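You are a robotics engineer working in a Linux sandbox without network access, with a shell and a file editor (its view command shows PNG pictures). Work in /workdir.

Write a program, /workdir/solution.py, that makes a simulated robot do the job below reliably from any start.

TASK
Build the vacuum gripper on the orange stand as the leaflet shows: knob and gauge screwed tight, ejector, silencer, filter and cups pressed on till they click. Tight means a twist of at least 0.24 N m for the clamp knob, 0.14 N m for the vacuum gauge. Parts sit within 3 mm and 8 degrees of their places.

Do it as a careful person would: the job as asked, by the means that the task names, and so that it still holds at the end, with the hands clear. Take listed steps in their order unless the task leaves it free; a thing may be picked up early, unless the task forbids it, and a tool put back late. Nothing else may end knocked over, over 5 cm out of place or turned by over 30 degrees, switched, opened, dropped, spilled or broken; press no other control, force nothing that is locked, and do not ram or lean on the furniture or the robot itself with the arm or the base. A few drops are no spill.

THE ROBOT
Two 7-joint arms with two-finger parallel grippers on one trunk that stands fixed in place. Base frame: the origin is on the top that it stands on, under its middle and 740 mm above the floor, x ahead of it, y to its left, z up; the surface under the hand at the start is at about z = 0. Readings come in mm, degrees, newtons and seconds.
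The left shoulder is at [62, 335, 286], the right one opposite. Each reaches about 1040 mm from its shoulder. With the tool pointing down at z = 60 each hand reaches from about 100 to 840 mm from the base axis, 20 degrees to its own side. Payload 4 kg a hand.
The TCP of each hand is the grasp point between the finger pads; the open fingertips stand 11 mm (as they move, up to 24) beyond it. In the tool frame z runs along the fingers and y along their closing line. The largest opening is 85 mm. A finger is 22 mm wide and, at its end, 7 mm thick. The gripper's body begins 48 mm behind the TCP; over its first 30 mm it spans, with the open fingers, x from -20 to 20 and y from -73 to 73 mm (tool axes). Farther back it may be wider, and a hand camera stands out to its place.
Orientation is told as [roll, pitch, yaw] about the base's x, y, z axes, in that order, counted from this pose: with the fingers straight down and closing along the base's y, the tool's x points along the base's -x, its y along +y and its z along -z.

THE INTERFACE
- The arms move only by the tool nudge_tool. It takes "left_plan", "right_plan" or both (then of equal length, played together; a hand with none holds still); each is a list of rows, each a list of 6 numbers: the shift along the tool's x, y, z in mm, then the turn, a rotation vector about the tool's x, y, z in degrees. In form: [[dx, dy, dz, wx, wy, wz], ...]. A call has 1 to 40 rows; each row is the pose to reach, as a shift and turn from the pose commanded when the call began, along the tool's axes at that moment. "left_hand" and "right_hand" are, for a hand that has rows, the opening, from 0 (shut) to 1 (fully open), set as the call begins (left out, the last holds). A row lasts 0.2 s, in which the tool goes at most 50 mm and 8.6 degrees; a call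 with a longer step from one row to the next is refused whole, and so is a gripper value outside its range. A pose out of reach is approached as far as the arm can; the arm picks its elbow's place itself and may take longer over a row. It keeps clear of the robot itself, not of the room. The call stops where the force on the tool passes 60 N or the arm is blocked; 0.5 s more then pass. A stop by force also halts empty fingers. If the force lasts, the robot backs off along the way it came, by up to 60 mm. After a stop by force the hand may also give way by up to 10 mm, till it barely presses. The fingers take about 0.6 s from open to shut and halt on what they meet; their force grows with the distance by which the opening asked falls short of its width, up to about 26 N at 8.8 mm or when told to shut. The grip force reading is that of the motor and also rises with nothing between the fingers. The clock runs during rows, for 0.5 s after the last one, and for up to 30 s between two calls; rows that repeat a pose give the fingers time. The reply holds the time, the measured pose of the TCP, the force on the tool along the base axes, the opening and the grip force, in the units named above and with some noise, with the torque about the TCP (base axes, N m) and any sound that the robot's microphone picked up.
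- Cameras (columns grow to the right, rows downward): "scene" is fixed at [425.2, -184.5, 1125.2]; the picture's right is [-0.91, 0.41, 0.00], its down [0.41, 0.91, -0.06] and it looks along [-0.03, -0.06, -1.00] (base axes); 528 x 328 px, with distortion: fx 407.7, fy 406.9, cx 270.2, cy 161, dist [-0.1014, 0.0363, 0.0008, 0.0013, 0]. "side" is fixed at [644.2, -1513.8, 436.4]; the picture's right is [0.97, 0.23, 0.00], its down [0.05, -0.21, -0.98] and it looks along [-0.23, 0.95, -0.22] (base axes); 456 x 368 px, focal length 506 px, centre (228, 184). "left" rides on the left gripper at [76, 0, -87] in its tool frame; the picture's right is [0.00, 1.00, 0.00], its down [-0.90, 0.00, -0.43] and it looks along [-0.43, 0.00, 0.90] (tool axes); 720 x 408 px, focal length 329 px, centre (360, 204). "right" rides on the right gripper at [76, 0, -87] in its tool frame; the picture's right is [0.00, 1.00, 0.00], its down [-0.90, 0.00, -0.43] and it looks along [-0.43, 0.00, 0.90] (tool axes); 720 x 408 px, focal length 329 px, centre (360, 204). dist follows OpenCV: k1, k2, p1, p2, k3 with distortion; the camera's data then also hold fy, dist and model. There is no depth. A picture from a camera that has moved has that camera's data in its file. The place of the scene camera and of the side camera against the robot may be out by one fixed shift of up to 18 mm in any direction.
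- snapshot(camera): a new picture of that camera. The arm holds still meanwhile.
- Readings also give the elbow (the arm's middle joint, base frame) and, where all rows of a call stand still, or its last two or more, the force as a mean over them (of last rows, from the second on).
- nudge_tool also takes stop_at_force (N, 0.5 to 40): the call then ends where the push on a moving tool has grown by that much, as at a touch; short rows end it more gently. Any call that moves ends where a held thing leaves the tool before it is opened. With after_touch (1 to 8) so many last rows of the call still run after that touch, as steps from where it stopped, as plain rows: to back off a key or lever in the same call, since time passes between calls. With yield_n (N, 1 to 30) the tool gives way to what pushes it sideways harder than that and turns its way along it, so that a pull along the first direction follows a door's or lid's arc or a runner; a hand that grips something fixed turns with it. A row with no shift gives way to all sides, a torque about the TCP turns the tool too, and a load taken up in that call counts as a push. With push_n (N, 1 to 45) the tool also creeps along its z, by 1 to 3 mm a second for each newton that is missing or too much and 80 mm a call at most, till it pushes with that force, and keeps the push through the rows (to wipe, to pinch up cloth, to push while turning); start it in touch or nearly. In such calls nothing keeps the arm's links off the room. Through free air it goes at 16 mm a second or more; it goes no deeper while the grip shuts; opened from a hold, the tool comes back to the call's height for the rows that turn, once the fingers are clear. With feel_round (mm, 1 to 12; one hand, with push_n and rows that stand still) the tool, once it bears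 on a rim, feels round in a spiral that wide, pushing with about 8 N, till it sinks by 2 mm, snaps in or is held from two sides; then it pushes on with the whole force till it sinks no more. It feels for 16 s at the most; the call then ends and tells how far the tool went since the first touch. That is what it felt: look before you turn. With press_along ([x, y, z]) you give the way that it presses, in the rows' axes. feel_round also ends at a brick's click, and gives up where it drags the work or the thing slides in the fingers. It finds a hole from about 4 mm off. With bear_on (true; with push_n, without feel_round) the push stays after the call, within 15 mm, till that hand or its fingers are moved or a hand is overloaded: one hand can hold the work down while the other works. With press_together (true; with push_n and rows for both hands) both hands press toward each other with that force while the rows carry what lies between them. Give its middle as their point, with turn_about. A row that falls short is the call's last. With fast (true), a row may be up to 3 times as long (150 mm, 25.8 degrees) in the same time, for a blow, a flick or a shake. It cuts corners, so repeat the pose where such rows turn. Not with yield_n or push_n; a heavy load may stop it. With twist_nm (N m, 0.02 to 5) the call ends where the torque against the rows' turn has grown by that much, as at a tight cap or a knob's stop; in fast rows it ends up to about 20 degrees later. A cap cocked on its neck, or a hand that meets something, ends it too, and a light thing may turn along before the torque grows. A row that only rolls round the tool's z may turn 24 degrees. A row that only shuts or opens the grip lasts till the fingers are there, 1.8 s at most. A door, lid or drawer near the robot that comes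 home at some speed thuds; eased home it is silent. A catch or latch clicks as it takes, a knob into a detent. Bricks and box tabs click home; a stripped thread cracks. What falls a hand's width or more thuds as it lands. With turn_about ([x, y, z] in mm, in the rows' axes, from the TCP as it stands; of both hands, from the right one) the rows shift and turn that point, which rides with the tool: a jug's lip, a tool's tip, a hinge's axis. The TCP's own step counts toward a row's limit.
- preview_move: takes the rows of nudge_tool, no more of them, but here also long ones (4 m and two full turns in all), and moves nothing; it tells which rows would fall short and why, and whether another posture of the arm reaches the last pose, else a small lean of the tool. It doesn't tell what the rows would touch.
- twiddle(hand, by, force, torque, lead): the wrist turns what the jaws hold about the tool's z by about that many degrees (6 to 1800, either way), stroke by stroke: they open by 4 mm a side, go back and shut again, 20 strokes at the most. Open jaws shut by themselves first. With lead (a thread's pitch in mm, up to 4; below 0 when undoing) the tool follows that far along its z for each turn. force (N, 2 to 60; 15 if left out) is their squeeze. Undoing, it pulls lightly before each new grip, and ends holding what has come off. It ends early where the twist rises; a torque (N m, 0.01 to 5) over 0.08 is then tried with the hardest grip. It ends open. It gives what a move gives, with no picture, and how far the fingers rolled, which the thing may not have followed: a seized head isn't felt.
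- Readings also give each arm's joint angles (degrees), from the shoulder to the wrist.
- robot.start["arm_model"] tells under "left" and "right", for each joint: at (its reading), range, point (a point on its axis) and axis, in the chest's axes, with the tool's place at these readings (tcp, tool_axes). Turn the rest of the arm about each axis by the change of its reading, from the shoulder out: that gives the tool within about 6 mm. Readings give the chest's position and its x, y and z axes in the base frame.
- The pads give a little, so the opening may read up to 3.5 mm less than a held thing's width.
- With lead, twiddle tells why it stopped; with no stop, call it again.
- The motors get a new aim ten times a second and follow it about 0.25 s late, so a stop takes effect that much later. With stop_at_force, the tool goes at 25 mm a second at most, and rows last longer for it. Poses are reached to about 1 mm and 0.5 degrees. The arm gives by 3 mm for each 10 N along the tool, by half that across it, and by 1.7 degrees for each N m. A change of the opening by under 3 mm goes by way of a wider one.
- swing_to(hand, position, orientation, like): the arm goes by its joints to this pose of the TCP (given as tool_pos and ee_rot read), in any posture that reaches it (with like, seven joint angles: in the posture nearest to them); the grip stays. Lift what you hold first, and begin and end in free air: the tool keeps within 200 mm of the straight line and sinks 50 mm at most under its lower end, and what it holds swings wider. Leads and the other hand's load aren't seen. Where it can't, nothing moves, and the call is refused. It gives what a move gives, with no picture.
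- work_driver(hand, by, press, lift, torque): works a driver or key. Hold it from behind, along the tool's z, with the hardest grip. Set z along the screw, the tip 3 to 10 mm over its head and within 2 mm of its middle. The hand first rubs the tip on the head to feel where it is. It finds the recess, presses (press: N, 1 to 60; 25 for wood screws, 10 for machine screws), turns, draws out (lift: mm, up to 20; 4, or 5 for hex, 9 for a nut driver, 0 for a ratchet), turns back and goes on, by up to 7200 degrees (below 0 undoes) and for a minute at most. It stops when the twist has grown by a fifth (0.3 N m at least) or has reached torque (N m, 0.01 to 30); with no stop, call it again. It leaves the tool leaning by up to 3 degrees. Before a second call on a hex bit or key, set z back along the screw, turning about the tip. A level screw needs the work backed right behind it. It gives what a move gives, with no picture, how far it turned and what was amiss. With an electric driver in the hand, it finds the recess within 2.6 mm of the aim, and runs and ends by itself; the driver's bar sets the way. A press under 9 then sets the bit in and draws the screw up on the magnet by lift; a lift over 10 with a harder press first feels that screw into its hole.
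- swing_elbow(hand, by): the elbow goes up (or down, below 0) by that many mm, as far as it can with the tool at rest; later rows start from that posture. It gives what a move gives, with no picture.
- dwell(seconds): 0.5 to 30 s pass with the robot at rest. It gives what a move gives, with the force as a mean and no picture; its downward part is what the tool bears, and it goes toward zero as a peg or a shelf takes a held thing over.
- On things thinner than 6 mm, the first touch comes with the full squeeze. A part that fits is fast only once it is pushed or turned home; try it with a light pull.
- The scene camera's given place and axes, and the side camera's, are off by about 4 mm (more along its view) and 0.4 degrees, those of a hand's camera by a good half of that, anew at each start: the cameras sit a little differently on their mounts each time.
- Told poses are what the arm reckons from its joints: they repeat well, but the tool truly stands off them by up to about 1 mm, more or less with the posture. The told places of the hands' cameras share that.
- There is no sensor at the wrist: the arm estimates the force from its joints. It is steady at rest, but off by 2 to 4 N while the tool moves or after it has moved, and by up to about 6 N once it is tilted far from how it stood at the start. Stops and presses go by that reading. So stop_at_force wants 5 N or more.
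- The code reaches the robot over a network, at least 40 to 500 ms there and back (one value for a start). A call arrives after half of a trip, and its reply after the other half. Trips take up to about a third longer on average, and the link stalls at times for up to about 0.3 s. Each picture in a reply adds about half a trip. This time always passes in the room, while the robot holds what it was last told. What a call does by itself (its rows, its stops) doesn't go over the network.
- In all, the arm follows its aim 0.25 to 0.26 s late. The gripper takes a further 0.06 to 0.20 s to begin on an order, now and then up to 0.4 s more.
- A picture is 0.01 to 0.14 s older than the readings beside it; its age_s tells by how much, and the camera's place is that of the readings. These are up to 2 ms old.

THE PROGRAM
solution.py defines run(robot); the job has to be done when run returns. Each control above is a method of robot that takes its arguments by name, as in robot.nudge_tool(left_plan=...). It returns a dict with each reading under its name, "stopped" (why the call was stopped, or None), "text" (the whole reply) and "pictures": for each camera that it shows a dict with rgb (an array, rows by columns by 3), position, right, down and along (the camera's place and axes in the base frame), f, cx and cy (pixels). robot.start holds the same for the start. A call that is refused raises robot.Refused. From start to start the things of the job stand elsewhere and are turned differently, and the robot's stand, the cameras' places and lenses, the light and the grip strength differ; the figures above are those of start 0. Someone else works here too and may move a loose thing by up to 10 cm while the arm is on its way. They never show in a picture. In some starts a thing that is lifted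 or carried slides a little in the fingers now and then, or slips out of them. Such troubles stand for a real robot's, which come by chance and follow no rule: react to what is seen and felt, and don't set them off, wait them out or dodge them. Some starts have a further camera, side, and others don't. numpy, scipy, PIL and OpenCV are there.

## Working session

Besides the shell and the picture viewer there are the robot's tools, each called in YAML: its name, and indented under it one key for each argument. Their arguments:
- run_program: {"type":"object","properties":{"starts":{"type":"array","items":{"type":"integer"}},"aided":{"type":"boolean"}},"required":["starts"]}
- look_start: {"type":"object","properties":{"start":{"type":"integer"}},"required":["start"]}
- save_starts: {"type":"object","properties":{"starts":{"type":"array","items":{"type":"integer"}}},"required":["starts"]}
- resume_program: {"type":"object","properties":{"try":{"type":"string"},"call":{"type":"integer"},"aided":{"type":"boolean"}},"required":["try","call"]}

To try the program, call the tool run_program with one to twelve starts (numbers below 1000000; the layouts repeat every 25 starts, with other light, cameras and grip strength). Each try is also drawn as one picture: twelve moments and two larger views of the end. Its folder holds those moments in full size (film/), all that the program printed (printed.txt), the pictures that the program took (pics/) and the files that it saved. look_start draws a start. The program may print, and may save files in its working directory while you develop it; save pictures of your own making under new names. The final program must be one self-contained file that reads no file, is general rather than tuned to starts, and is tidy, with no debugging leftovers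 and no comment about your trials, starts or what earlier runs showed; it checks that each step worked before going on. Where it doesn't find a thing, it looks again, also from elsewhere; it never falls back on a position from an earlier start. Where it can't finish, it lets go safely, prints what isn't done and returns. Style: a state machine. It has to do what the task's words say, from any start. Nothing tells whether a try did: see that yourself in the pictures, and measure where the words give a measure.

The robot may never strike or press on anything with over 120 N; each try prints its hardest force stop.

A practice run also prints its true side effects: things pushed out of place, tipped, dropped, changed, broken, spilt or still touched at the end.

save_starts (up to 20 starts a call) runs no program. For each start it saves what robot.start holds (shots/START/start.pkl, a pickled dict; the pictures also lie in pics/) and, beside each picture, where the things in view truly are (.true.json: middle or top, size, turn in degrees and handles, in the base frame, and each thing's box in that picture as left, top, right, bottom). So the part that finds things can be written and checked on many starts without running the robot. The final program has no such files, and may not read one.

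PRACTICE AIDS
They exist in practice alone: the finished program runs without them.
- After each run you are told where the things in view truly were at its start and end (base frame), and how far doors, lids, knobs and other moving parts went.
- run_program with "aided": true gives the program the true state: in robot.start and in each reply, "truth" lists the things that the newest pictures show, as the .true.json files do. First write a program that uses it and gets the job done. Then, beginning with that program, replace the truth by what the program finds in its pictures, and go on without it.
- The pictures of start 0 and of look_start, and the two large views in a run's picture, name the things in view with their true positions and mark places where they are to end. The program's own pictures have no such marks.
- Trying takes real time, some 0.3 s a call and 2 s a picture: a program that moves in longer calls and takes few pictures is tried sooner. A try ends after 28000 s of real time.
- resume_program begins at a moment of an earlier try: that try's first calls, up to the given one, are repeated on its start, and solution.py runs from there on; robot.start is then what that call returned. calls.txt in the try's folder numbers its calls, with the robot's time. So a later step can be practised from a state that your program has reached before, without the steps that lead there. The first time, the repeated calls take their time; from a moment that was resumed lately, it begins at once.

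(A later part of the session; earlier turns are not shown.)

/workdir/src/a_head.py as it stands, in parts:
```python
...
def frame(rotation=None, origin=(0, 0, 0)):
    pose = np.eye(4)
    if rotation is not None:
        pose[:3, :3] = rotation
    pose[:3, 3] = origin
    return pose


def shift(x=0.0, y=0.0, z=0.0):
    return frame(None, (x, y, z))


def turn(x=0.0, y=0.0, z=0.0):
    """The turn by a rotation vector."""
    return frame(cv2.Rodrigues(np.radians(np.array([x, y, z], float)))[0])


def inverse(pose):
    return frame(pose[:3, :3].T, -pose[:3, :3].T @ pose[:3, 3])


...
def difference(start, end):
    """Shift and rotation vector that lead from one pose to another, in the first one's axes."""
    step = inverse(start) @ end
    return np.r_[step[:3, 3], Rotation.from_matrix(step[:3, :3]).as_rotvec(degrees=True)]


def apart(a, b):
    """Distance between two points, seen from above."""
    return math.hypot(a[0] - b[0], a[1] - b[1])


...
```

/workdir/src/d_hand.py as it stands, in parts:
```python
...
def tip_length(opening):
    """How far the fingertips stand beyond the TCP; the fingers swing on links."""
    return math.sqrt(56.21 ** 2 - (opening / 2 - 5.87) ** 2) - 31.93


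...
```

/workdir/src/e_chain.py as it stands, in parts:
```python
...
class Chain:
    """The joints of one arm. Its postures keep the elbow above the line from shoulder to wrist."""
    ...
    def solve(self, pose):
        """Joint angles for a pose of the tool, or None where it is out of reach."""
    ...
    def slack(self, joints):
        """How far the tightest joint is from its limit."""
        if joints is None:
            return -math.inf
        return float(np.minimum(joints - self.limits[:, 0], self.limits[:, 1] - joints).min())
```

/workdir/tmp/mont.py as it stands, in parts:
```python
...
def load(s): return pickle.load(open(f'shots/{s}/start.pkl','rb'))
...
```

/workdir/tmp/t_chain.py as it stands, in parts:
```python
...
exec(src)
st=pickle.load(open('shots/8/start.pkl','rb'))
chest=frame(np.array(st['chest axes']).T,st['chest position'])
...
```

```bash
cd /workdir; cat > tmp/exp_lib.py <<'EOF'
import pickle
LOG=[]
class Link:
    def __init__(s,robot): s.robot=robot; s.reading=robot.start; s.n=0
    def call(s,name,**k):
        r=getattr(s.robot,name)(**k); s.reading=r; s.n+=1
        return r
def extra(r):
    keys=('clock','left_','right_','chest')
    return ' | '.join(l for l in r['text'].split('\n') if l and not l.startswith(keys))
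class Arm:
    def __init__(s,link,name):
        s.link=link; s.name=name
        st=link.robot.start
        s.chain=Chain(MODEL[name],frame(np.array(st['chest axes']).T,st['chest position']))
    def get(s,k): return np.array(s.link.reading[f'{s.name}_{k}'],float)
    @property
    def pose(s): return frame(Rotation.from_euler('xyz',s.get('ee_rot'),degrees=True).as_matrix()@DOWN[:3,:3],s.get('tool_pos'))
    def say(s,tag):
        r=s.link.reading
        print(f"{s.link.n:3d} t={r['clock']:.1f} {tag:10s} {s.name[0]} p={s.get('tool_pos')} r={s.get('ee_rot')} F={s.get('force')} T={s.get('wrist_torque')} w={s.get('width')} g={s.get('grip_force')} {extra(r)}")
    def rows(s,rows,tag='',opening=None,**k):
        if opening is not None: k[s.name+'_hand']=opening/85
        r=s.link.call('nudge_tool',**{s.name+'_plan':[[float(x) for x in w] for w in rows]},**k); s.say(tag); return r
    def glide(s,T,step=35,tag='glide',hold=2,**k):
        d=difference(s.pose,T); n=max(1,math.ceil(max(np.linalg.norm(d[:3])/step,np.linalg.norm(d[3:])/7)))
        return s.rows([d*(i+1)/n for i in range(n)]+[d]*hold,tag,**k)
    def settle(s,T,tol=0.35):
        for i in range(3):
            d=difference(s.pose,T)
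            if np.abs(d[:3]).max()<tol: break
            s.glide(T,tag='settle')
    def swing(s,T):
        q=s.chain.solve(T)
        e=Rotation.from_matrix(T[:3,:3]@DOWN[:3,:3]).as_euler('xyz',degrees=True)
        r=s.link.call('swing_to',hand=s.name,position=T[:3,3].tolist(),orientation=e.tolist(),like=q.tolist()); s.say('swing')
        print('      want',T[:3,3].round(1),q.round(),'got',s.get('joint angles'))
    def grip(s,w): return s.rows([[0]*6],'grip',opening=w)
    def snap(s,tag):
        r=s.link.robot.snapshot(camera=s.name); s.link.n+=1
        LOG.append(dict(name=tag,hand=s.name,pic=r['pictures'][s.name],pose=s.pose,width=float(s.get('width')),truth=r.get('truth')))
        pickle.dump(LOG,open('log.pkl','wb'))
        return r.get('truth')
DOWN=turn(y=180)
def down(x,y,z,yaw): return shift(x,y,z)@turn(z=yaw)@DOWN
def up(T,d): return shift(z=d)@T
EOF
cat > tmp/exp1.py <<'EOF'
SX,SY=302.3,-150.0
def best(arms,p,q,yaws,dy=None):
    out=[]
    for a in arms:
        for y in yaws:
            for y2 in ([y+dy] if dy is not None else yaws):
                A=a.chain.solve(down(*p,y)); B=a.chain.solve(down(*q,y2))
                s=min(a.chain.slack(A),a.chain.slack(B))
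                if s>1: out.append((abs(A[6])+abs(B[6])-3*min(s,15),a,y,y2))
    return min(out,key=lambda o:o[0])[1:] if out else None
PARK={'left':down(330,480,330,180),'right':down(330,-480,330,180)}
def fetch(arms,name,p,width,tipz,q,yaws,dy=None):
    z=p[2]+tipz+tip_length(width)
    b=best(arms,(p[0],p[1],z),(q[0],q[1],q[2]+tipz+tip_length(width)),yaws,dy)
    print('=====',name,b and (b[0].name,b[1:]))
    if b is None: return None,None
    a,y,y2=b
    for o in arms:
        if o is not a and apart(o.pose[:3,3],PARK[o.name][:3,3])>20: o.swing(PARK[o.name])
    G=down(p[0],p[1],z,y)
    a.swing(down(p[0],p[1],190,y)); a.glide(up(G,60)); a.snap(name+' before')
    a.glide(up(G,45),opening=min(85,width+16)); a.glide(G,step=15,stop_at_force=12); a.settle(G); a.grip(0)
    a.glide(down(p[0],p[1],190,y)); 
    return a,down(q[0],q[1],q[2]+tipz+tip_length(width),y2)
def insert(a,name,T,rise):
    a.swing(frame(T[:3,:3],(T[0,3],T[1,3],190))); a.glide(up(T,rise+8)); a.settle(up(T,rise+8)); a.snap(name+' hover')
    print('seat z',T[2,3].round(1),'first touch',(T[2,3]+rise).round(1))
    a.glide(up(T,-2),step=4,stop_at_force=8,tag='insert',hold=0)
    if a.pose[2,3]>T[2,3]+rise-4 or (rise>30 and a.pose[2,3]>T[2,3]+8):
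        a.rows([[0]*6]*3,'feel',push_n=12,feel_round=4)
        if a.pose[2,3]>T[2,3]+4: a.glide(frame(a.pose[:3,:3],(*a.pose[:2,3],T[2,3]-2)),step=4,stop_at_force=8,tag='insert2',hold=0)
def leave(a,name,width):
    a.grip(min(85,width+12)); T=a.pose; a.glide(up(T,60)); a.glide(up(T,60),opening=85,hold=3); t=a.snap(name+' after')
    print([(x['name'],x['centre'],x['yaw'],x['tilt'],x['foot_top_z']) for x in t if x['name']==name])
    a.glide(frame(T[:3,:3],(T[0,3],T[1,3],190)))
def run(robot):
    global MODEL
    MODEL=robot.start['arm_model']
    link=Link(robot); arms=[Arm(link,'left'),Arm(link,'right')]
    for a in arms: a.swing(PARK[a.name])
    t=robot.snapshot(camera='scene')['truth']; link.n+=1
    print([(x['name'],x['centre'],x['yaw']) for x in t if x['name']=='washer'])
    # plate is too near the right shoulder: tilted pick about the closing axis
    a=arms[1]
    G=shift(200,-378,4)@turn(z=-121+90)@turn(y=25)@DOWN@shift(z=-tip_length(54)-4)
    print(a.chain.solve(G))
    a.swing(up(G,130)); a.glide(G@shift(z=-60)); a.snap('plate tilted'); a.glide(G,step=15,stop_at_force=12); a.settle(G); a.grip(0)
    a.glide(up(G,60)); a.snap('plate tilted held')
    H=shift(330,-450,0)@turn(z=0)@inverse(shift(200,-378,0))@G
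    a.glide(up(H,60)); a.glide(up(H,-2),step=10,stop_at_force=8,hold=0); a.grip(85); a.glide(a.pose@shift(z=-80)); t=a.snap('plate set')
    P=[x for x in t if x['name']=='adapter plate'][0]; print(P)
    a,T=fetch(arms,'adapter plate',(*P['centre'][:2],0),54,2,(SX,SY,40),[P['yaw']+90*i for i in range(4)],-90-P['yaw'])
    insert(a,'adapter plate',T,41.3); leave(a,'adapter plate',54)
    a,T=fetch(arms,'gripper frame',(166,146,0),52,1.5,(SX,SY,52),[40,220],-130)
    insert(a,'gripper frame',T,29.3); leave(a,'gripper frame',52)
EOF
cat src/a_head.py src/b_shapes.py src/c_kit.py src/d_hand.py src/e_chain.py tmp/exp_lib.py tmp/exp1.py > solution.py
```

```text
(no output)
```

run_program:
  starts: [8]
  aided: true

```text
start 8: the program ran to its end; ended at 121 s after 62 calls; force stops 0; side effects: none; picture: runs/009_start8/film.png
truly, at the start (base frame, mm): adapter plate middle [200.0, -378.0, 6.0], turned -121.0 degrees; gripper frame middle [166.0, 146.0, 29.0], turned 40.0 degrees; stem sleeve middle [210.0, -99.0, 18.0], turned 132.0 degrees; stem sleeve middle [575.0, 216.0, 18.0], turned 134.0 degrees; stem sleeve middle [339.0, 322.0, 18.0], turned 23.0 degrees; stem sleeve middle [270.0, -183.0, 26.0], turned 171.0 degrees; clamp knob middle [178.0, -172.0, 8.0], turned -2.0 degrees; vacuum gauge middle [311.0, -253.0, 14.0], turned -176.0 degrees; ejector middle [124.0, -33.0, 17.0], turned 128.0 degrees; silencer middle [412.0, -95.0, 12.0], turned 179.0 degrees; air filter middle [397.0, -267.0, 16.0], turned -66.0 degrees; suction cup middle [97.0, -241.0, 14.0], turned -49.0 degrees; suction cup middle [456.0, -562.0, 14.0], turned 71.0 degrees; suction cup middle [322.0, -318.0, 23.0], turned -147.0 degrees; suction cup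 middle [202.0, -456.0, 14.0], turned 129.0 degrees; leaflet middle [548.0, -87.0, 133.0], turned -90.0 degrees
truly, at the end (base frame, mm): adapter plate middle [302.0, -150.0, 48.0], turned -91.0 degrees; gripper frame middle [303.0, -149.0, 83.0], turned -90.0 degrees; stem sleeve middle [210.0, -99.0, 18.0], turned 132.0 degrees; stem sleeve middle [575.0, 216.0, 18.0], turned 134.0 degrees; stem sleeve middle [339.0, 322.0, 18.0], turned 23.0 degrees; stem sleeve middle [270.0, -183.0, 26.0], turned 170.0 degrees; clamp knob middle [178.0, -172.0, 8.0], turned -2.0 degrees; vacuum gauge middle [311.0, -253.0, 14.0], turned -176.0 degrees; ejector middle [124.0, -33.0, 17.0], turned 128.0 degrees; silencer middle [412.0, -95.0, 12.0], turned 179.0 degrees; air filter middle [397.0, -267.0, 16.0], turned -66.0 degrees; suction cup middle [97.0, -241.0, 14.0], turned -49.0 degrees; suction cup middle [456.0, -562.0, 14.0], turned 71.0 degrees; suction cup middle [322.0, -316.0, 23.0], turned -148.0 degrees; suction cup middle [202.0, -456.0, 14.0], turned 129.0 degrees; washer rest middle [207.0, -283.0, 10.0], turned -61.0 degrees
5  1.9] T=[ 0.24  0.5  -0.04] w=51.8 g=35.1 right joints allow a turn about the tool's z of: [170.0, -260.0]
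 50 t=101.4 glide      r p=[166.4 145.7 190.4] r=[  -0.2   -0.2 -140.1] F=[ 0.3 -1.4 -4.9] T=[0.05 0.05 0.04] w=51.8 g=34.7 right joints allow a turn about the tool's z of: [170.0, -260.0]
 51 t=106.7 swing      r p=[ 302.  -150.1  190.1] r=[-0.1  0.  90.2] F=[ 1.1 -0.3 -3.6] T=[ 0.16  0.27 -0.08] w=51.8 g=34.7 
      want [ 302.3 -150.   190. ] [  36.    8.   -0.  122.   -0.   50. -126.] got [  39.     8.3    2.9  121.9   -0.4   49.8 -125.6]
 52 t=108.3 glide      r p=[ 302.7 -150.5  111.3] r=[ 0.   0.  89.8] F=[ 1.3 -1.9 -3.6] T=[0.17 0.15 0.04] w=51.8 g=34.5 right joints allow a turn about the tool's z of: [140.0, -360.0]
 53 t=109.5 settle     r p=[ 301.8 -149.5  111.5] r=[ 0.   0.  89.8] F=[ 1.7 -3.3 -3.1] T=[ 0.39  0.27 -0.03] w=51.8 g=34.5 right joints allow a turn about the tool's z of: [140.0, -360.0]
 54 t=111.0 settle     r p=[ 303.  -150.3  111.5] r=[ 0.   0.  90.3] F=[ 1.1 -2.  -3. ] T=[0.28 0.02 0.11] w=51.8 g=35.3 right joints allow a turn about the tool's z of: [140.0, -360.0]
 55 t=112.2 settle     r p=[ 301.5 -149.6  111.1] r=[ 0.   0.  89.8] F=[ 1.4 -1.3 -4.3] T=[0.23 0.12 0.07] w=51.8 g=34.2 right joints allow a turn about the tool's z of: [140.0, -360.0]
seat z 74.1 first touch 103.4
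 57 t=115.0 insert     r p=[ 302.9 -148.8   77.4] r=[ 0.1  0.  89.8] F=[ 0.2  1.6 -2.6] T=[-0.23  0.1   0.15] w=51.8 g=34.6 right joints allow a turn about the tool's z of: [120.0, -360.0] | stopped in row 10 (right hand): the force on the tool changed by as much as was asked; the commanded pose now lies on the row's line, as far along as the tool got
 58 t=116.3 grip       r p=[ 302.3 -150.2   77.4] r=[ 0.1  0.  90.3] F=[ 0.5  0.5 -0.3] T=[-0.2   0.11  0.05] w=64.0 g=0.1 right joints allow a turn about the tool's z of: [120.0, -360.0]
 59 t=117.7 glide      r p=[ 302.5 -150.4  137.1] r=[ 0.1  0.  90.3] F=[ 2.  -1.6 -0.1] T=[0.11 0.4  0.09] w=64.0 g=0.1 right joints allow a turn about the tool's z of: [140.0, -360.0]
 60 t=119.5 glide      r p=[ 302.2 -149.5  138. ] r=[ 0.1  0.1 90.3] F=[ 2.6 -1.2  0.3] T=[0.09 0.41 0.12] w=84.8 g=0.1 right joints allow a turn about the tool's z of: [140.0, -360.0]
[('gripper frame', [303.0, -149.0, 83.0], -90.0, 3, [47.0, 118.0])]
 62 t=121.1 glide      r p=[ 302.3 -150.6  189.8] r=[ 0.   0.  90.3] F=[-0.3 -2.1 -1.5] T=[ 0.17 -0.08 -0.01] w=84.8 g=0.0 right joints allow a turn about the tool's z of: [50.0, -360.0]
```

```bash
cd /workdir; sed -e 's/right joints allow a turn about the tool.s z of: //' runs/009_start8/printed.txt | cut -c1-330 | head -64
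```

```text
  1 t=6.3 swing      l p=[330.2 480.  330.3] r=[-1.000e-01  1.000e-01  1.799e+02] F=[ 1.4  2.1 -1.8] T=[-0.4   0.29  0.04] w=85.1 g=0.0 
      want [330. 480. 330.] [-29.   0.   0. 102.  -0.  78.  29.] got [-16.8  -0.2  12.5 102.5   0.   77.6  29.4]
  2 t=15.5 swing      r p=[ 330.6 -480.4  330.2] r=[ -0.2   0.  179.8] F=[ 0.5 -2.1 -0.7] T=[ 0.33  0.19 -0.02] w=85.1 g=0.1 
      want [ 330. -480.  330.] [-29.   0.  -0. 102.   0.  78.  29.] got [-25.9   0.3   3.6 102.   -0.2  77.9  29.3]
[]
[-25.06584217  37.59283614  -0.         136.82380737  -4.93509591
  30.55526775 178.87967756]
  4 t=23.8 swing      r p=[ 209.  -383.2  155.8] r=[  0.   25.1 -31. ] F=[ 2.  -0.8  1.2] T=[0.19 0.18 0.03] w=85.1 g=0.1 
      want [ 208.8 -383.3  155.9] [-25.  15.  -0. 130.  -3.  60. 176.] got [-27.   14.7  -2.3 130.   -2.4  60.3 175.3]
  5 t=25.4 glide      r p=[ 230.7 -396.6   80. ] r=[  0.   25.1 -31. ] F=[1.1 0.4 1.6] T=[-0.08  0.09  0.11] w=85.1 g=0.0 [360.0, -100.0]
  7 t=29.0 glide      r p=[ 208.4 -382.9   26.2] r=[  0.   25.1 -31. ] F=[ 1.4 -1.   2.4] T=[ 0.17  0.12 -0.08] w=85.1 g=0.1 [360.0, -100.0]
  8 t=30.2 settle     r p=[ 208.6 -384.    26.2] r=[  0.   25.1 -31. ] F=[ 0.4 -0.1  2.2] T=[ 0.08  0.01 -0.06] w=85.1 g=0.1 [360.0, -100.0]
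  9 t=31.4 settle     r p=[ 209.  -382.8   25. ] r=[  0.1  24.4 -31. ] F=[0.7 0.9 1.2] T=[-0.04  0.03 -0.03] w=85.1 g=0.1 [360.0, -100.0]
 10 t=32.6 settle     r p=[ 208.4 -383.2   26.4] r=[  0.   25.1 -31. ] F=[ 1.7 -1.1  0.3] T=[ 0.18  0.17 -0.16] w=85.1 g=0.1 [360.0, -100.0]
 11 t=34.4 grip       r p=[ 208.7 -383.3   26.6] r=[  0.   25.1 -31. ] F=[ 1.6 -0.9  0.3] T=[ 0.16  0.06 -0.19] w=54.1 g=34.7 [360.0, -100.0]
 12 t=35.8 glide      r p=[ 208.8 -383.4   85.4] r=[  0.   25.1 -31. ] F=[2.5 0.1 0.5] T=[-0.11  0.21 -0.06] w=54.1 g=34.8 [360.0, -110.0]
 14 t=37.9 glide      r p=[ 338.6 -455.2   86.4] r=[  0.   25.1 -31.1] F=[0.3 0.6 0.4] T=[-0.17  0.07  0.  ] w=54.1 g=34.7 [360.0, -70.0]
 15 t=40.6 glide      r p=[ 339.4 -455.3   43.8] r=[  0.1  25.1 -31. ] F=[ 1.1 -2.1  2.9] T=[ 0.14  0.12 -0.25] w=54.1 g=34.3 [360.0, -70.0] | stopped in row 6 (right hand): the force on the tool changed by as much as was asked; the commanded pose now lies on the row's line, as far along as the tool got
 16 t=41.8 grip       r p=[ 339.4 -455.3   43.7] r=[  0.1  25.1 -31. ] F=[ 0.9 -2.4  1.8] T=[ 0.13  0.14 -0.23] w=84.8 g=0.1 [360.0, -70.0]
 17 t=43.5 glide      r p=[ 368.2 -472.5  116. ] r=[  0.1  25.  -31. ] F=[ 1.2 -0.1  0.5] T=[0.03 0.11 0.09] w=84.8 g=0.1 [360.0, -70.0]
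{'name': 'adapter plate', 'centre': [332.0, -450.0, 19.0], 'size': [54.0, 54.0, 12.0], 'yaw': -121.0, 'tilt': 10, 'foot_top_z': [9.0, 30.0]}
===== adapter plate ('right', (149.0, 180.0))
 19 t=52.9 swing      r p=[ 332.3 -449.9  190. ] r=[  0.   -0.3 149.2] F=[-0.5 -1.9  0.8] T=[ 0.28 -0.02 -0.09] w=84.8 g=0.0 
      want [ 332. -450.  190.] [-24.   8.  -0. 122.   0.  50.  -7.] got [-21.1   8.    3.4 122.3  -0.6  50.1  -6. ]
 20 t=54.7 glide      r p=[ 332.2 -450.    82.1] r=[  0.    0.3 148.7] F=[ 1.2 -2.   0.4] T=[ 0.24  0.11 -0.02] w=84.8 g=0.0 [240.0, -260.0]
 22 t=56.1 glide      r p=[ 331.7 -450.2   66.9] r=[0.000e+00 1.000e-01 1.493e+02] F=[ 1.8 -1.4  1.1] T=[0.04 0.32 0.11] w=70.1 g=0.0 [240.0, -260.0]
 23 t=58.9 glide      r p=[ 332.7 -449.7   25.3] r=[-1.000e-01  2.000e-01  1.488e+02] F=[ 2.  -2.6  8.7] T=[ 0.5   0.2  -0.07] w=70.1 g=1.2 [240.0, -260.0]
 24 t=60.1 settle     r p=[ 332.8 -449.7   24.8] r=[-1.000e-01 -2.000e-01  1.488e+02] F=[ 0.4 -0.4 18.1] T=[ 0.34  0.04 -0.07] w=71.7 g=4.8 [240.0, -260.0]
 25 t=61.3 settle     r p=[ 332.7 -450.2   24.4] r=[-3.00e-01  1.00e-01  1.49e+02] F=[ 0.5  0.7 23. ] T=[ 0.37 -0.06 -0.27] w=72.3 g=6.7 [240.0, -260.0]
 26 t=62.5 settle     r p=[ 332.9 -449.8   24. ] r=[-1.00e-01  2.00e-01  1.49e+02] F=[ 0.3  3.1 26.2] T=[ 0.47 -0.28 -0.09] w=73.3 g=10.2 [240.0, -260.0]
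 27 t=64.3 grip       r p=[ 332.  -451.8   29.3] r=[  0.    0.4 149.2] F=[-0.9 -0.4 38.2] T=[ 0.19  0.21 -0.16] w=55.0 g=33.5 [240.0, -260.0]
 28 t=66.3 glide      r p=[ 331.7 -448.3  175.4] r=[  0.6  -0.8 149.1] F=[ 1.  -2.4  0. ] T=[0.29 0.34 0.14] w=55.0 g=32.9 [180.0, -270.0]
 29 t=69.6 swing      r p=[ 302.5 -150.1  189.6] r=[-2.000e-01 -1.000e-01 -1.799e+02] F=[ 0.1 -2.1  1.9] T=[ 0.32 -0.04 -0.08] w=55.0 g=32.2 
      want [ 302.3 -150.   190. ] [ 36.   8.  -0. 122.   0.  50. -36.] got [ 34.5   8.4  -1.7 121.8   0.   49.7 -36.1]
 30 t=71.2 glide      r p=[ 302.3 -150.2  111.9] r=[ 2.000e-01  1.000e-01 -1.799e+02] F=[ 1.6 -3.   1.8] T=[ 0.3   0.3  -0.13] w=55.0 g=32.4 [230.0, -300.0]
 31 t=72.5 settle     r p=[ 302.3 -150.1  111.4] r=[ 2.000e-01  1.000e-01 -1.799e+02] F=[ 1.  -2.9  1.4] T=[ 0.4   0.01 -0.1 ] w=55.0 g=32.1 [230.0, -300.0]
seat z 62.2 first touch 103.5
 33 t=75.1 insert     r p=[ 302.5 -149.6   83.4] r=[  0.2   0.  179.8] F=[ 0.7 -1.5 -2.5] T=[ 0.14 -0.08  0.13] w=55.0 g=32.3 [210.0, -290.0] | stopped in row 9 (right hand): the force on the tool changed by as much as was asked; the commanded pose now lies on the row's line, as far along as the tool got
 34 t=77.8 feel       r p=[ 302.6 -149.5   77.1] r=[ 5.0e-01 -1.0e-01 -1.8e+02] F=[-0.2 -2.4  1.1] T=[ 0.19 -0.1   0.17] w=55.0 g=32.6 [210.0, -290.0] | the right tool went since the first touch: [-0.1, 0.0, -6.0] | stopped in row 3 (right hand): it sank and bears again, or is held from two sides; the commanded pose is now the m
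 35 t=78.9 insert2    r p=[ 302.6 -149.5   77. ] r=[   0.5   -0.2 -179.9] F=[ 0.2 -3.   1.4] T=[0.27 0.02 0.14] w=55.0 g=32.7 [210.0, -290.0] | stopped in row 3 (right hand): the force on the tool changed by as much as was asked; the commanded pose now lies on the row's line, as far along as the tool got
 36 t=80.4 grip       r p=[ 302.6 -149.5   77. ] r=[ 5.0e-01 -1.0e-01 -1.8e+02] F=[ 0.  -4.3  0.2] T=[ 0.62  0.1  -0.01] w=66.6 g=0.1 [210.0, -290.0]
 37 t=81.8 glide      r p=[ 302.8 -149.7  137.3] r=[ 5.0e-01 -1.0e-01 -1.8e+02] F=[ 1.2 -0.5 -1. ] T=[-0.04  0.25 -0.03] w=66.6 g=0.1 [230.0, -300.0]
 38 t=83.7 glide      r p=[ 302.8 -149.7  137.2] r=[ 5.0e-01 -1.0e-01 -1.8e+02] F=[ 1.3 -0.3 -1.2] T=[-0.09  0.31 -0.01] w=85.1 g=0.1 [230.0, -300.0]
[('adapter plate', [302.0, -150.0, 48.0], -90.0, 3, [40.0, 56.0])]
 40 t=85.2 glide      r p=[ 301.9 -149.4  189.8] r=[ 5.0e-01 -1.0e-01 -1.8e+02] F=[-0.9 -2.  -0.5] T=[ 0.35 -0.04 -0.12] w=85.1 g=0.0 [140.0, -220.0]
===== gripper frame ('right', (220, 90))
 41 t=87.9 swing      r p=[165.4 146.  189.7] r=[ 2.0e-01 -1.0e-01 -1.4e+02] F=[ 2.9 -2.1  0.3] T=[ 0.26  0.43 -0.02] w=85.1 g=0.0 
      want [166. 146. 190.] [ 77.  30.  -0.  88.   0.  61. -37.] got [ 77.3  30.3  -0.2  88.2   0.2  61.7 -37.6]
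 42 t=89.7 glide      r p=[166.4 146.4  82.5] r=[-2.000e-01 -1.000e-01 -1.401e+02] F=[ 1.3 -2.2  1. ] T=[ 0.3   0.18 -0.11] w=85.1 g=0.0 [170.0, -260.0]
 44 t=91.1 glide      r p=[166.1 146.1  67.5] r=[   0.     0.3 -140.1] F=[-0.1 -0.5  2.1] T=[0.   0.   0.11] w=68.5 g=0.0 [170.0, -260.0]
 45 t=94.0 glide      r p=[165.9 146.1  21.6] r=[  -0.2   -0.2 -140. ] F=[-0.2 -2.3  1. ] T=[ 0.23 -0.08  0.03] w=68.5 g=0.0 [170.0, -260.0]
 46 t=95.2 settle     r p=[165.8 146.   21.7] r=[   0.     0.3 -140. ] F=[-0.1 -2.1  1.2] T=[ 0.4  -0.03 -0.02] w=68.5 g=0.0 [170.0, -260.0]
 47 t=96.4 settle     r p=[166.4 145.8  22.5] r=[   0.3   -0.4 -140.1] F=[ 0.5 -1.4  1.3] T=[0.13 0.02 0.09] w=68.5 g=0.1 [170.0, -260.0]
 48 t=97.7 settle     r p=[165.5 146.4  22. ] r=[   0.     0.3 -139.5] F=[ 2.1 -2.4  0.3] T=[0.32 0.35 0.01] w=68.5 g=0.1 [170.0, -260.0]
 49 t=99.4 grip       r p=[165.7 146.1  22. ] r=[   0.     0.2 -139.6] F=[ 0.2 -0.5  1.9] T=[ 0.24  0.5  -0.04] w=51.8 g=35.1 [170.0, -260.0]
 50 t=101.4 glide      r p=[166.4 145.7 190.4] r=[  -0.2   -0.2 -140.1] F=[ 0.3 -1.4 -4.9] T=[0.05 0.05 0.04] w=51.8 g=34.7 [170.0, -260.0]
 51 t=106.7 swing      r p=[ 302.  -150.1  190.1] r=[-0.1  0.  90.2] F=[ 1.1 -0.3 -3.6] T=[ 0.16  0.27 -0.08] w=51.8 g=34.7 
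      want [ 302.3 -150.   190. ] [  36.    8.   -0.  122.   -0.   50. -126.] got [  39.     8.3    2.9  121.9   -0.4   49.8 -125.6]
 52 t=108.3 glide      r p=[ 302.7 -150.5  111.3] r=[ 0.   0.  89.8] F=[ 1.3 -1.9 -3.6] T=[0.17 0.15 0.04] w=51.8 g=34.5 [140.0, -360.0]
 53 t=109.5 settle     r p=[ 301.8 -149.5  111.5] r=[ 0.   0.  89.8] F=[ 1.7 -3.3 -3.1] T=[ 0.39  0.27 -0.03] w=51.8 g=34.5 [140.0, -360.0]
 54 t=111.0 settle     r p=[ 303.  -150.3  111.5] r=[ 0.   0.  90.3] F=[ 1.1 -2.  -3. ] T=[0.28 0.02 0.11] w=51.8 g=35.3 [140.0, -360.0]
 55 t=112.2 settle     r p=[ 301.5 -149.6  111.1] r=[ 0.   0.  89.8] F=[ 1.4 -1.3 -4.3] T=[0.23 0.12 0.07] w=51.8 g=34.2 [140.0, -360.0]
seat z 74.1 first touch 103.4
 57 t=115.0 insert     r p=[ 302.9 -148.8   77.4] r=[ 0.1  0.  89.8] F=[ 0.2  1.6 -2.6] T=[-0.23  0.1   0.15] w=51.8 g=34.6 [120.0, -360.0] | stopped in row 10 (right hand): the force on the tool changed by as much as was asked; the commanded pose now lies on the row's line, as far along as the tool got
```

View /workdir/runs/009_start8/film.png

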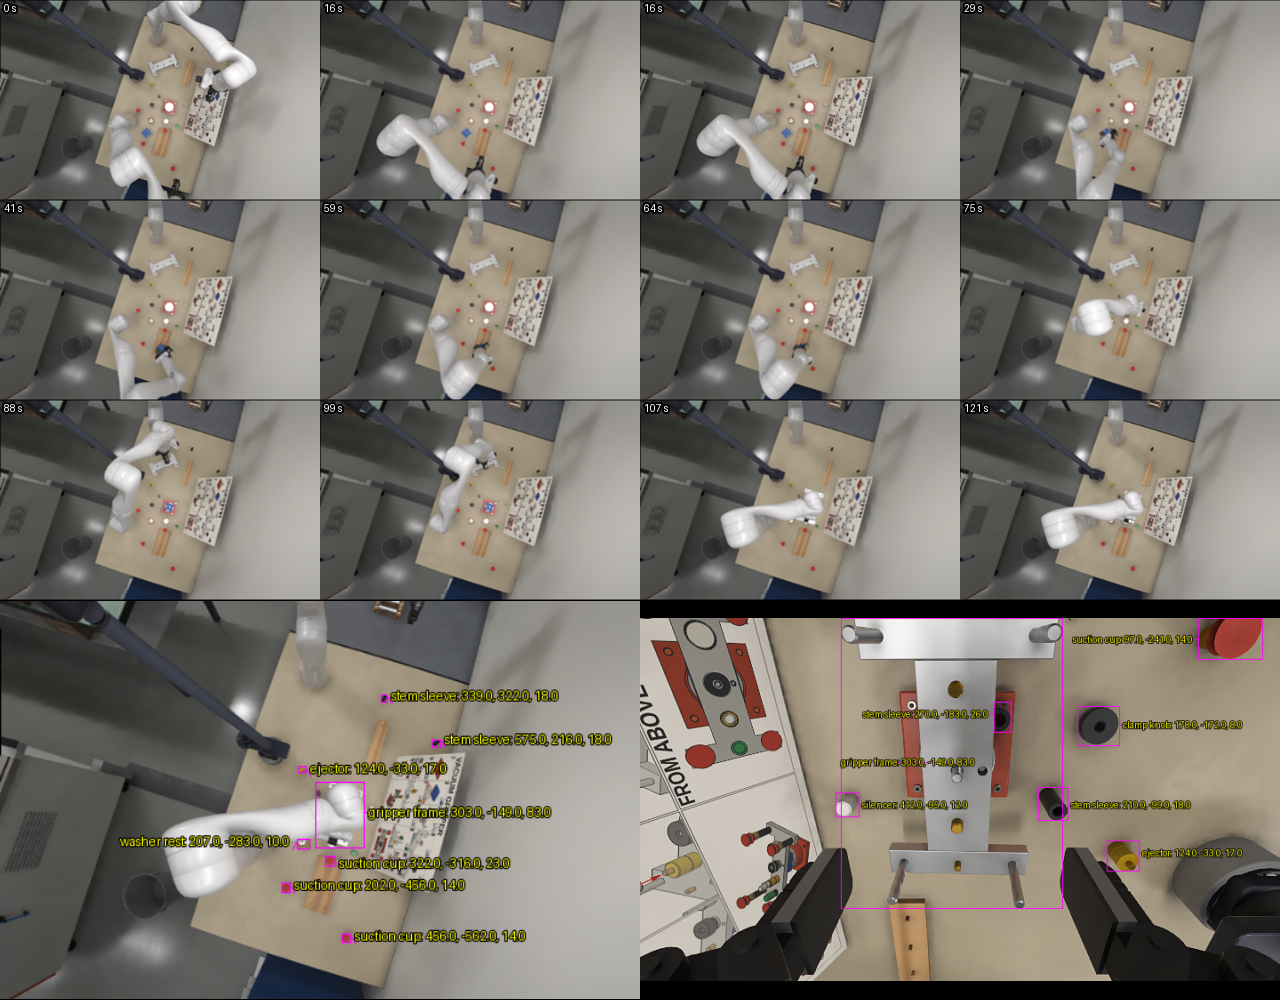

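```bash
cd /workdir; ls -la --time-style=full-iso runs/009_start8 runs/009_start8/pics | awk '{print $7,$9,$5}' | head -70; head -20 runs/009_start8/calls.txt | cut -c1-150
```

```text
  
  
16:32:11.064119119 . 4096
16:28:13.404109095 .. 4096
00:00:00.000000000 calls.txt 1271
16:32:11.056119119 film 4096
00:00:00.000000000 film.png 1265539
16:31:55.404447492 log.pkl 7957025
16:31:55.392673114 pics 4096
16:31:57.831537608 printed.txt 11760
16:28:13.412481931 solution.py 20670
  
  
  
16:31:55.392673114 . 4096
16:32:11.064119119 .. 4096
00:00:00.000000000 000_left.json 189
00:00:00.000000000 000_left.png 422024
00:00:00.000000000 000_right.json 194
00:00:00.000000000 000_right.png 419656
00:00:00.000000000 000_scene.json 273
00:00:00.000000000 000_scene.png 232515
00:00:00.000000000 000_side.json 196
00:00:00.000000000 000_side.png 232918
00:00:00.000000000 005_scene.json 272
00:00:00.000000000 005_scene.png 232141
00:00:00.000000000 009_right.json 192
00:00:00.000000000 009_right.png 423887
00:00:00.000000000 018_right.json 190
00:00:00.000000000 018_right.png 423406
00:00:00.000000000 024_right.json 192
00:00:00.000000000 024_right.png 424671
00:00:00.000000000 028_right.json 197
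00:00:00.000000000 028_right.png 418591
00:00:00.000000000 042_right.json 196
00:00:00.000000000 042_right.png 426541
00:00:00.000000000 051_right.json 196
00:00:00.000000000 051_right.png 431813
00:00:00.000000000 056_right.json 200
00:00:00.000000000 056_right.png 415053
00:00:00.000000000 072_right.json 194
00:00:00.000000000 072_right.png 432816
00:00:00.000000000 078_right.json 194
00:00:00.000000000 078_right.png 443047
1 6.3 s swing_to
2 15.5 s swing_to
3 15.6 s snapshot
4 23.8 s swing_to
5 25.4 s nudge_tool
6 25.6 s snapshot
7 29.0 s nudge_tool
8 30.2 s nudge_tool
9 31.4 s nudge_tool
10 32.6 s nudge_tool
11 34.4 s nudge_tool
12 35.8 s nudge_tool
13 35.9 s snapshot
14 37.9 s nudge_tool
15 40.6 s nudge_tool
16 41.8 s nudge_tool
17 43.5 s nudge_tool
18 43.6 s snapshot
19 52.9 s swing_to
20 54.7 s nudge_tool
```

```bash
cd /workdir; python3 - <<'EOF'
import pickle,re
st=pickle.load(open('shots/8/start.pkl','rb'))
s=open('tmp/exp_lib.py').read()
s=s.replace("import pickle\n","import pickle,time\nnp.set_printoptions(suppress=True)\nMODEL="+repr(st['arm_model'])+"\n")
s=s.replace("r=getattr(s.robot,name)(**k); s.reading=r; s.n+=1","t=time.time(); r=getattr(s.robot,name)(**k); s.reading=r; s.n+=1; s.dt=time.time()-t")
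s=s.replace("t={r['clock']:.1f}","t={r['clock']:.1f}/{s.link.dt:.1f}")
s=s.replace("l and not l.startswith(keys))","l and not l.startswith(keys) and 'joints allow' not in l)")
s=s.replace("        st=link.robot.start\n","        st=link.robot.start; s.aim=s.pose\n")
s=s.replace("""**k); s.say(tag); return r""","""**k); s.say(tag)
        w=np.array(rows[-1],float); end=s.aim@shift(*w[:3])@turn(*w[3:])
        if 'now the measured' in r['text'] or 'push_n' in k: s.aim=s.pose
        elif r['stopped']:
            d=end[:3,3]-s.aim[:3,3]; f=(s.pose[:3,3]-s.aim[:3,3])@d/max(d@d,1e-9); w=w*np.clip(f,0,1); s.aim=s.aim@shift(*w[:3])@turn(*w[3:])
        else: s.aim=end
        print('          err',difference(s.aim,s.pose).round(1))
        return r""")
s=s.replace("d=difference(s.pose,T); n=max","d=difference(s.aim,T); n=max")
s=s.replace("s.say('swing')\n","s.say('swing'); s.aim=T\n")
open('tmp/exp_lib.py','w').write(s)
EOF
cat > tmp/exp2.py <<'EOF'
SX,SY=302.3,-150.0
def best(arms,p,q,yaws,yaws2):
    out=[]
    for a in arms:
        for y in yaws:
            for y2 in yaws2:
                A=a.chain.solve(down(*p,y)); B=a.chain.solve(down(*q,y2))
                s=min(a.chain.slack(A),a.chain.slack(B))
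                if s>1: out.append((abs(A[6])+abs(B[6])-3*min(s,15),a,y,y2))
    return min(out,key=lambda o:o[0])[1:] if out else None
PARK={'left':down(200,560,330,-120),'right':down(200,-560,330,120)}
def fetch(arms,name,p,width,tipz,q,yaws,yaws2):
    z=p[2]+tipz+tip_length(width)
    b=best(arms,(p[0],p[1],z),(q[0],q[1],q[2]+tipz+tip_length(width)),yaws,yaws2)
    print('=====',name,b and (b[0].name,b[1:]))
    if b is None: return None,None
    a,y,y2=b
    for o in arms:
        if o is not a and apart(o.pose[:3,3],PARK[o.name][:3,3])>20: o.swing(PARK[o.name])
    G=down(p[0],p[1],z,y)
    a.swing(down(p[0],p[1],190,y)); a.glide(up(G,60),opening=85); a.snap(name+' before')
    a.glide(up(G,25),opening=min(85,width+16),hold=0); a.glide(G,step=15,stop_at_force=12); a.grip(0)
    a.glide(down(p[0],p[1],190,y),hold=0); 
    return a,down(q[0],q[1],q[2]+tipz+tip_length(width),y2)
def insert(a,name,T,rise,extra=2):
    a.swing(frame(T[:3,:3],(T[0,3],T[1,3],190))); a.glide(up(T,rise+8)); a.snap(name+' hover')
    print('seat z',T[2,3].round(1),'first touch',(T[2,3]+rise).round(1))
    a.glide(up(T,-extra),step=3,stop_at_force=8,tag='insert',hold=0)
def leave(a,name,width):
    a.grip(min(85,width+12)); T=a.aim; a.glide(up(T,50),hold=0); a.glide(up(T,60),opening=85,hold=2); t=a.snap(name+' after')
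    print([(x['name'],x['centre'],x['yaw'],x['tilt'],x['foot_top_z']) for x in t if apart(x['centre'],(SX,SY))<110 and x['centre'][2]>40])
    a.glide(frame(T[:3,:3],(T[0,3],T[1,3],190)),hold=0)
def call(a,name,**k):
    a.link.call(name,**k); a.say(name); a.aim=a.pose
def run(robot):
    link=Link(robot); arms=[Arm(link,'left'),Arm(link,'right')]
    a=arms[1]
    a.glide(down(SX,SY+22,100,90),opening=0)
    for i in range(4): a.link.call('dwell',seconds=0.5); a.say('dwell')
    a.glide(down(SX,SY+22,80,90),step=3,stop_at_force=8,hold=0)
    a.rows([[0]*6]*3,'push',push_n=20)
    a.glide(down(SX,SY+22,150,90)); a.glide(down(SX,SY+22,150,90),opening=85)
    t=a.snap('pressed'); print([(x['name'],x['centre'],x['yaw'],x['tilt'],x['foot_top_z']) for x in t if x['name'] in('gripper frame','adapter plate','washer')])
    a.glide(down(SX,SY+22,190,90))
    Y=range(0,360,30)
    a,T=fetch(arms,'washer',(207,-283,13),24,-0.5,(SX,SY,62),Y,[90,270])
    insert(a,'washer',T,19.3,-1); leave(a,'washer',24)
    a,T=fetch(arms,'clamp knob',(178,-172,0),32,5,(SX,SY,66),Y,[90,270,180])
    insert(a,'clamp knob',T,15.3)
    for i in range(3):
        call(a,'twiddle',hand=a.name,by=720,force=15,torque=0.3,lead=1.25)
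        if a.link.reading['stopped']: break
    leave(a,'clamp knob',32)
EOF
cat src/a_head.py src/b_shapes.py src/c_kit.py src/d_hand.py src/e_chain.py tmp/exp_lib.py tmp/exp2.py > solution.py
```

```text
(no output)
```

resume_program:
  try: "009_start8"
  call: 62
  aided: true

```text
start 8: the program ran to its end; ended at 325 s after 47 calls; force stops 0; side effects: none; picture: runs/010_start8/film.png
truly, at the start (base frame, mm): adapter plate middle [200.0, -378.0, 6.0], turned -121.0 degrees; gripper frame middle [166.0, 146.0, 29.0], turned 40.0 degrees; stem sleeve middle [210.0, -99.0, 18.0], turned 132.0 degrees; stem sleeve middle [575.0, 216.0, 18.0], turned 134.0 degrees; stem sleeve middle [339.0, 322.0, 18.0], turned 23.0 degrees; stem sleeve middle [270.0, -183.0, 26.0], turned 171.0 degrees; clamp knob middle [178.0, -172.0, 8.0], turned -2.0 degrees; vacuum gauge middle [311.0, -253.0, 14.0], turned -176.0 degrees; ejector middle [124.0, -33.0, 17.0], turned 128.0 degrees; silencer middle [412.0, -95.0, 12.0], turned 179.0 degrees; air filter middle [397.0, -267.0, 16.0], turned -66.0 degrees; suction cup middle [97.0, -241.0, 14.0], turned -49.0 degrees; suction cup middle [456.0, -562.0, 14.0], turned 71.0 degrees; suction cup middle [322.0, -318.0, 23.0], turned -147.0 degrees; suction cup middle [202.0, -456.0, 14.0], turned 129.0 degrees; leaflet middle [548.0, -87.0, 133.0], turned -90.0 degrees
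truly, at the end (base frame, mm): adapter plate middle [302.0, -150.0, 48.0], turned -90.0 degrees; gripper frame middle [303.0, -149.0, 83.0], turned -90.0 degrees; stem sleeve middle [210.0, -99.0, 18.0], turned 132.0 degrees; stem sleeve middle [575.0, 216.0, 18.0], turned 134.0 degrees; stem sleeve middle [339.0, 322.0, 18.0], turned 23.0 degrees; stem sleeve middle [270.0, -183.0, 26.0], turned 171.0 degrees; clamp knob middle [302.0, -150.0, 78.0], turned -146.0 degrees; vacuum gauge middle [311.0, -253.0, 14.0], turned -176.0 degrees; ejector middle [124.0, -33.0, 17.0], turned 128.0 degrees; silencer middle [412.0, -95.0, 12.0], turned 179.0 degrees; air filter middle [397.0, -267.0, 16.0], turned -66.0 degrees; suction cup middle [97.0, -241.0, 14.0], turned -49.0 degrees; suction cup middle [456.0, -562.0, 14.0], turned 71.0 degrees; suction cup middle [322.0, -316.0, 23.0], turned -148.0 degrees; suction cup middle [202.0, -456.0, 14.0], turned 129.0 degrees; washer rest middle [207.0, -283.0, 10.0], turned -62.0 degrees
90.1] F=[-0.4  1.7  0.4] T=[-0.27 -0.07 -0.14] w=32.0 g=34.9 
          err [-0.2  0.   0.2 -0.1  0.1 -0.1]
 35 t=176.0/1.0 glide      l p=[ 178.3 -172.5  190.9] r=[ 0.1  0.1 90.1] F=[0.4 0.7 0. ] T=[-0.12  0.25 -0.11] w=32.0 g=34.6 
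          err [ 0.5 -0.3 -0.9 -0.1  0.1 -0.1]
 36 t=177.6/0.9 swing      l p=[ 302.4 -149.6  189.4] r=[ 0.2  0.  90.1] F=[ 0.   1.9 -0.5] T=[-0.24  0.05  0.  ] w=32.0 g=34.4 
      want [ 302.3 -150.   190. ] [63. 36.  0. 77. -0. 67. 27.] got [61.4 36.5 -2.8 77.1  1.6 66.5 25.6]
 37 t=179.2/1.4 glide      l p=[ 302.4 -149.5  117.4] r=[ 0.1  0.1 90.1] F=[ 0.6  1.8 -0.3] T=[-0.26  0.22 -0.11] w=32.0 g=34.4 
          err [-0.5 -0.1  0.3 -0.1  0.1 -0.1]
seat z 94.4 first touch 109.7
 39 t=181.6/1.4 insert     l p=[ 302.1 -150.   103.5] r=[ 0.1  0.1 90.1] F=[-0.3  1.1  1.1] T=[-0.14  0.05 -0.06] w=32.0 g=34.4 stopped in row 8 (left hand): the force on the tool changed by as much as was asked; the commanded pose now lies on the row's line, as far along as the tool got
          err [ 0.   0.2  0.  -0.1  0.1 -0.1]
 40 t=241.9/36.6 twiddle    l p=[ 302.1 -149.9  101.4] r=[ 0.2 -0.4 89.9] F=[ 0.4  1.4 -0.2] T=[-0.15  0.1  -0.07] w=48.0 g=0.0 fingers rolled: 720.0 | strokes: 6
 41 t=303.4/35.2 twiddle    l p=[ 302.3 -149.6   99. ] r=[ 0.3 -0.4 90.3] F=[ 0.   2.3 -0.4] T=[-0.38 -0.03 -0.24] w=48.0 g=0.0 fingers rolled: 720.0 | strokes: 6
 42 t=320.4/15.5 twiddle    l p=[ 301.8 -150.    99.1] r=[ 0.3  0.4 -2.8] F=[ 0.8  1.4 -0.4] T=[-0.16  0.19 -0.09] w=47.7 g=0.1 fingers rolled: 135.0 | strokes: 3 | stopped: the twist at the wrist rose to the torque asked for
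 43 t=321.8/1.6 grip       l p=[ 301.8 -150.    99. ] r=[ 0.3  0.4 -2.8] F=[ 0.7  1.7 -0.5] T=[-0.22  0.17 -0.11] w=44.5 g=0.0 
          err [-0.  -0.   0.1  0.   0.   0. ]
 44 t=322.8/0.7 glide      l p=[ 301.7 -149.6  149.3] r=[ 0.2  0.4 -2.7] F=[ 0.3  0.7 -0.3] T=[-0.2   0.14 -0.11] w=44.5 g=0.0 
          err [ 0.1  0.4 -0.2  0.1  0.  -0.1]
 45 t=324.0/1.1 glide      l p=[ 301.7 -149.4  159.3] r=[ 0.3  0.4 -2.8] F=[ 0.4  1.2 -1. ] T=[-0.29  0.17 -0.15] w=84.8 g=0.1 
          err [ 0.1  0.6 -0.2  0.   0.   0. ]
[('adapter plate', [302.0, -150.0, 48.0], -90.0, 3, [40.0, 56.0]), ('gripper frame', [303.0, -149.0, 83.0], -90.0, 3, [48.0, 118.0]), ('clamp knob', [302.0, -150.0, 78.0], -146.0, 0, [70.0, 86.0])]
 47 t=325.0/0.5 glide      l p=[ 301.8 -149.7  190. ] r=[ 0.2  0.4 -2.8] F=[ 0.1  2.9 -0.7] T=[-0.56  0.07 -0.04] w=84.8 g=0.0 
          err [ 0.   0.3  0.   0.1 -0.  -0. ]
```

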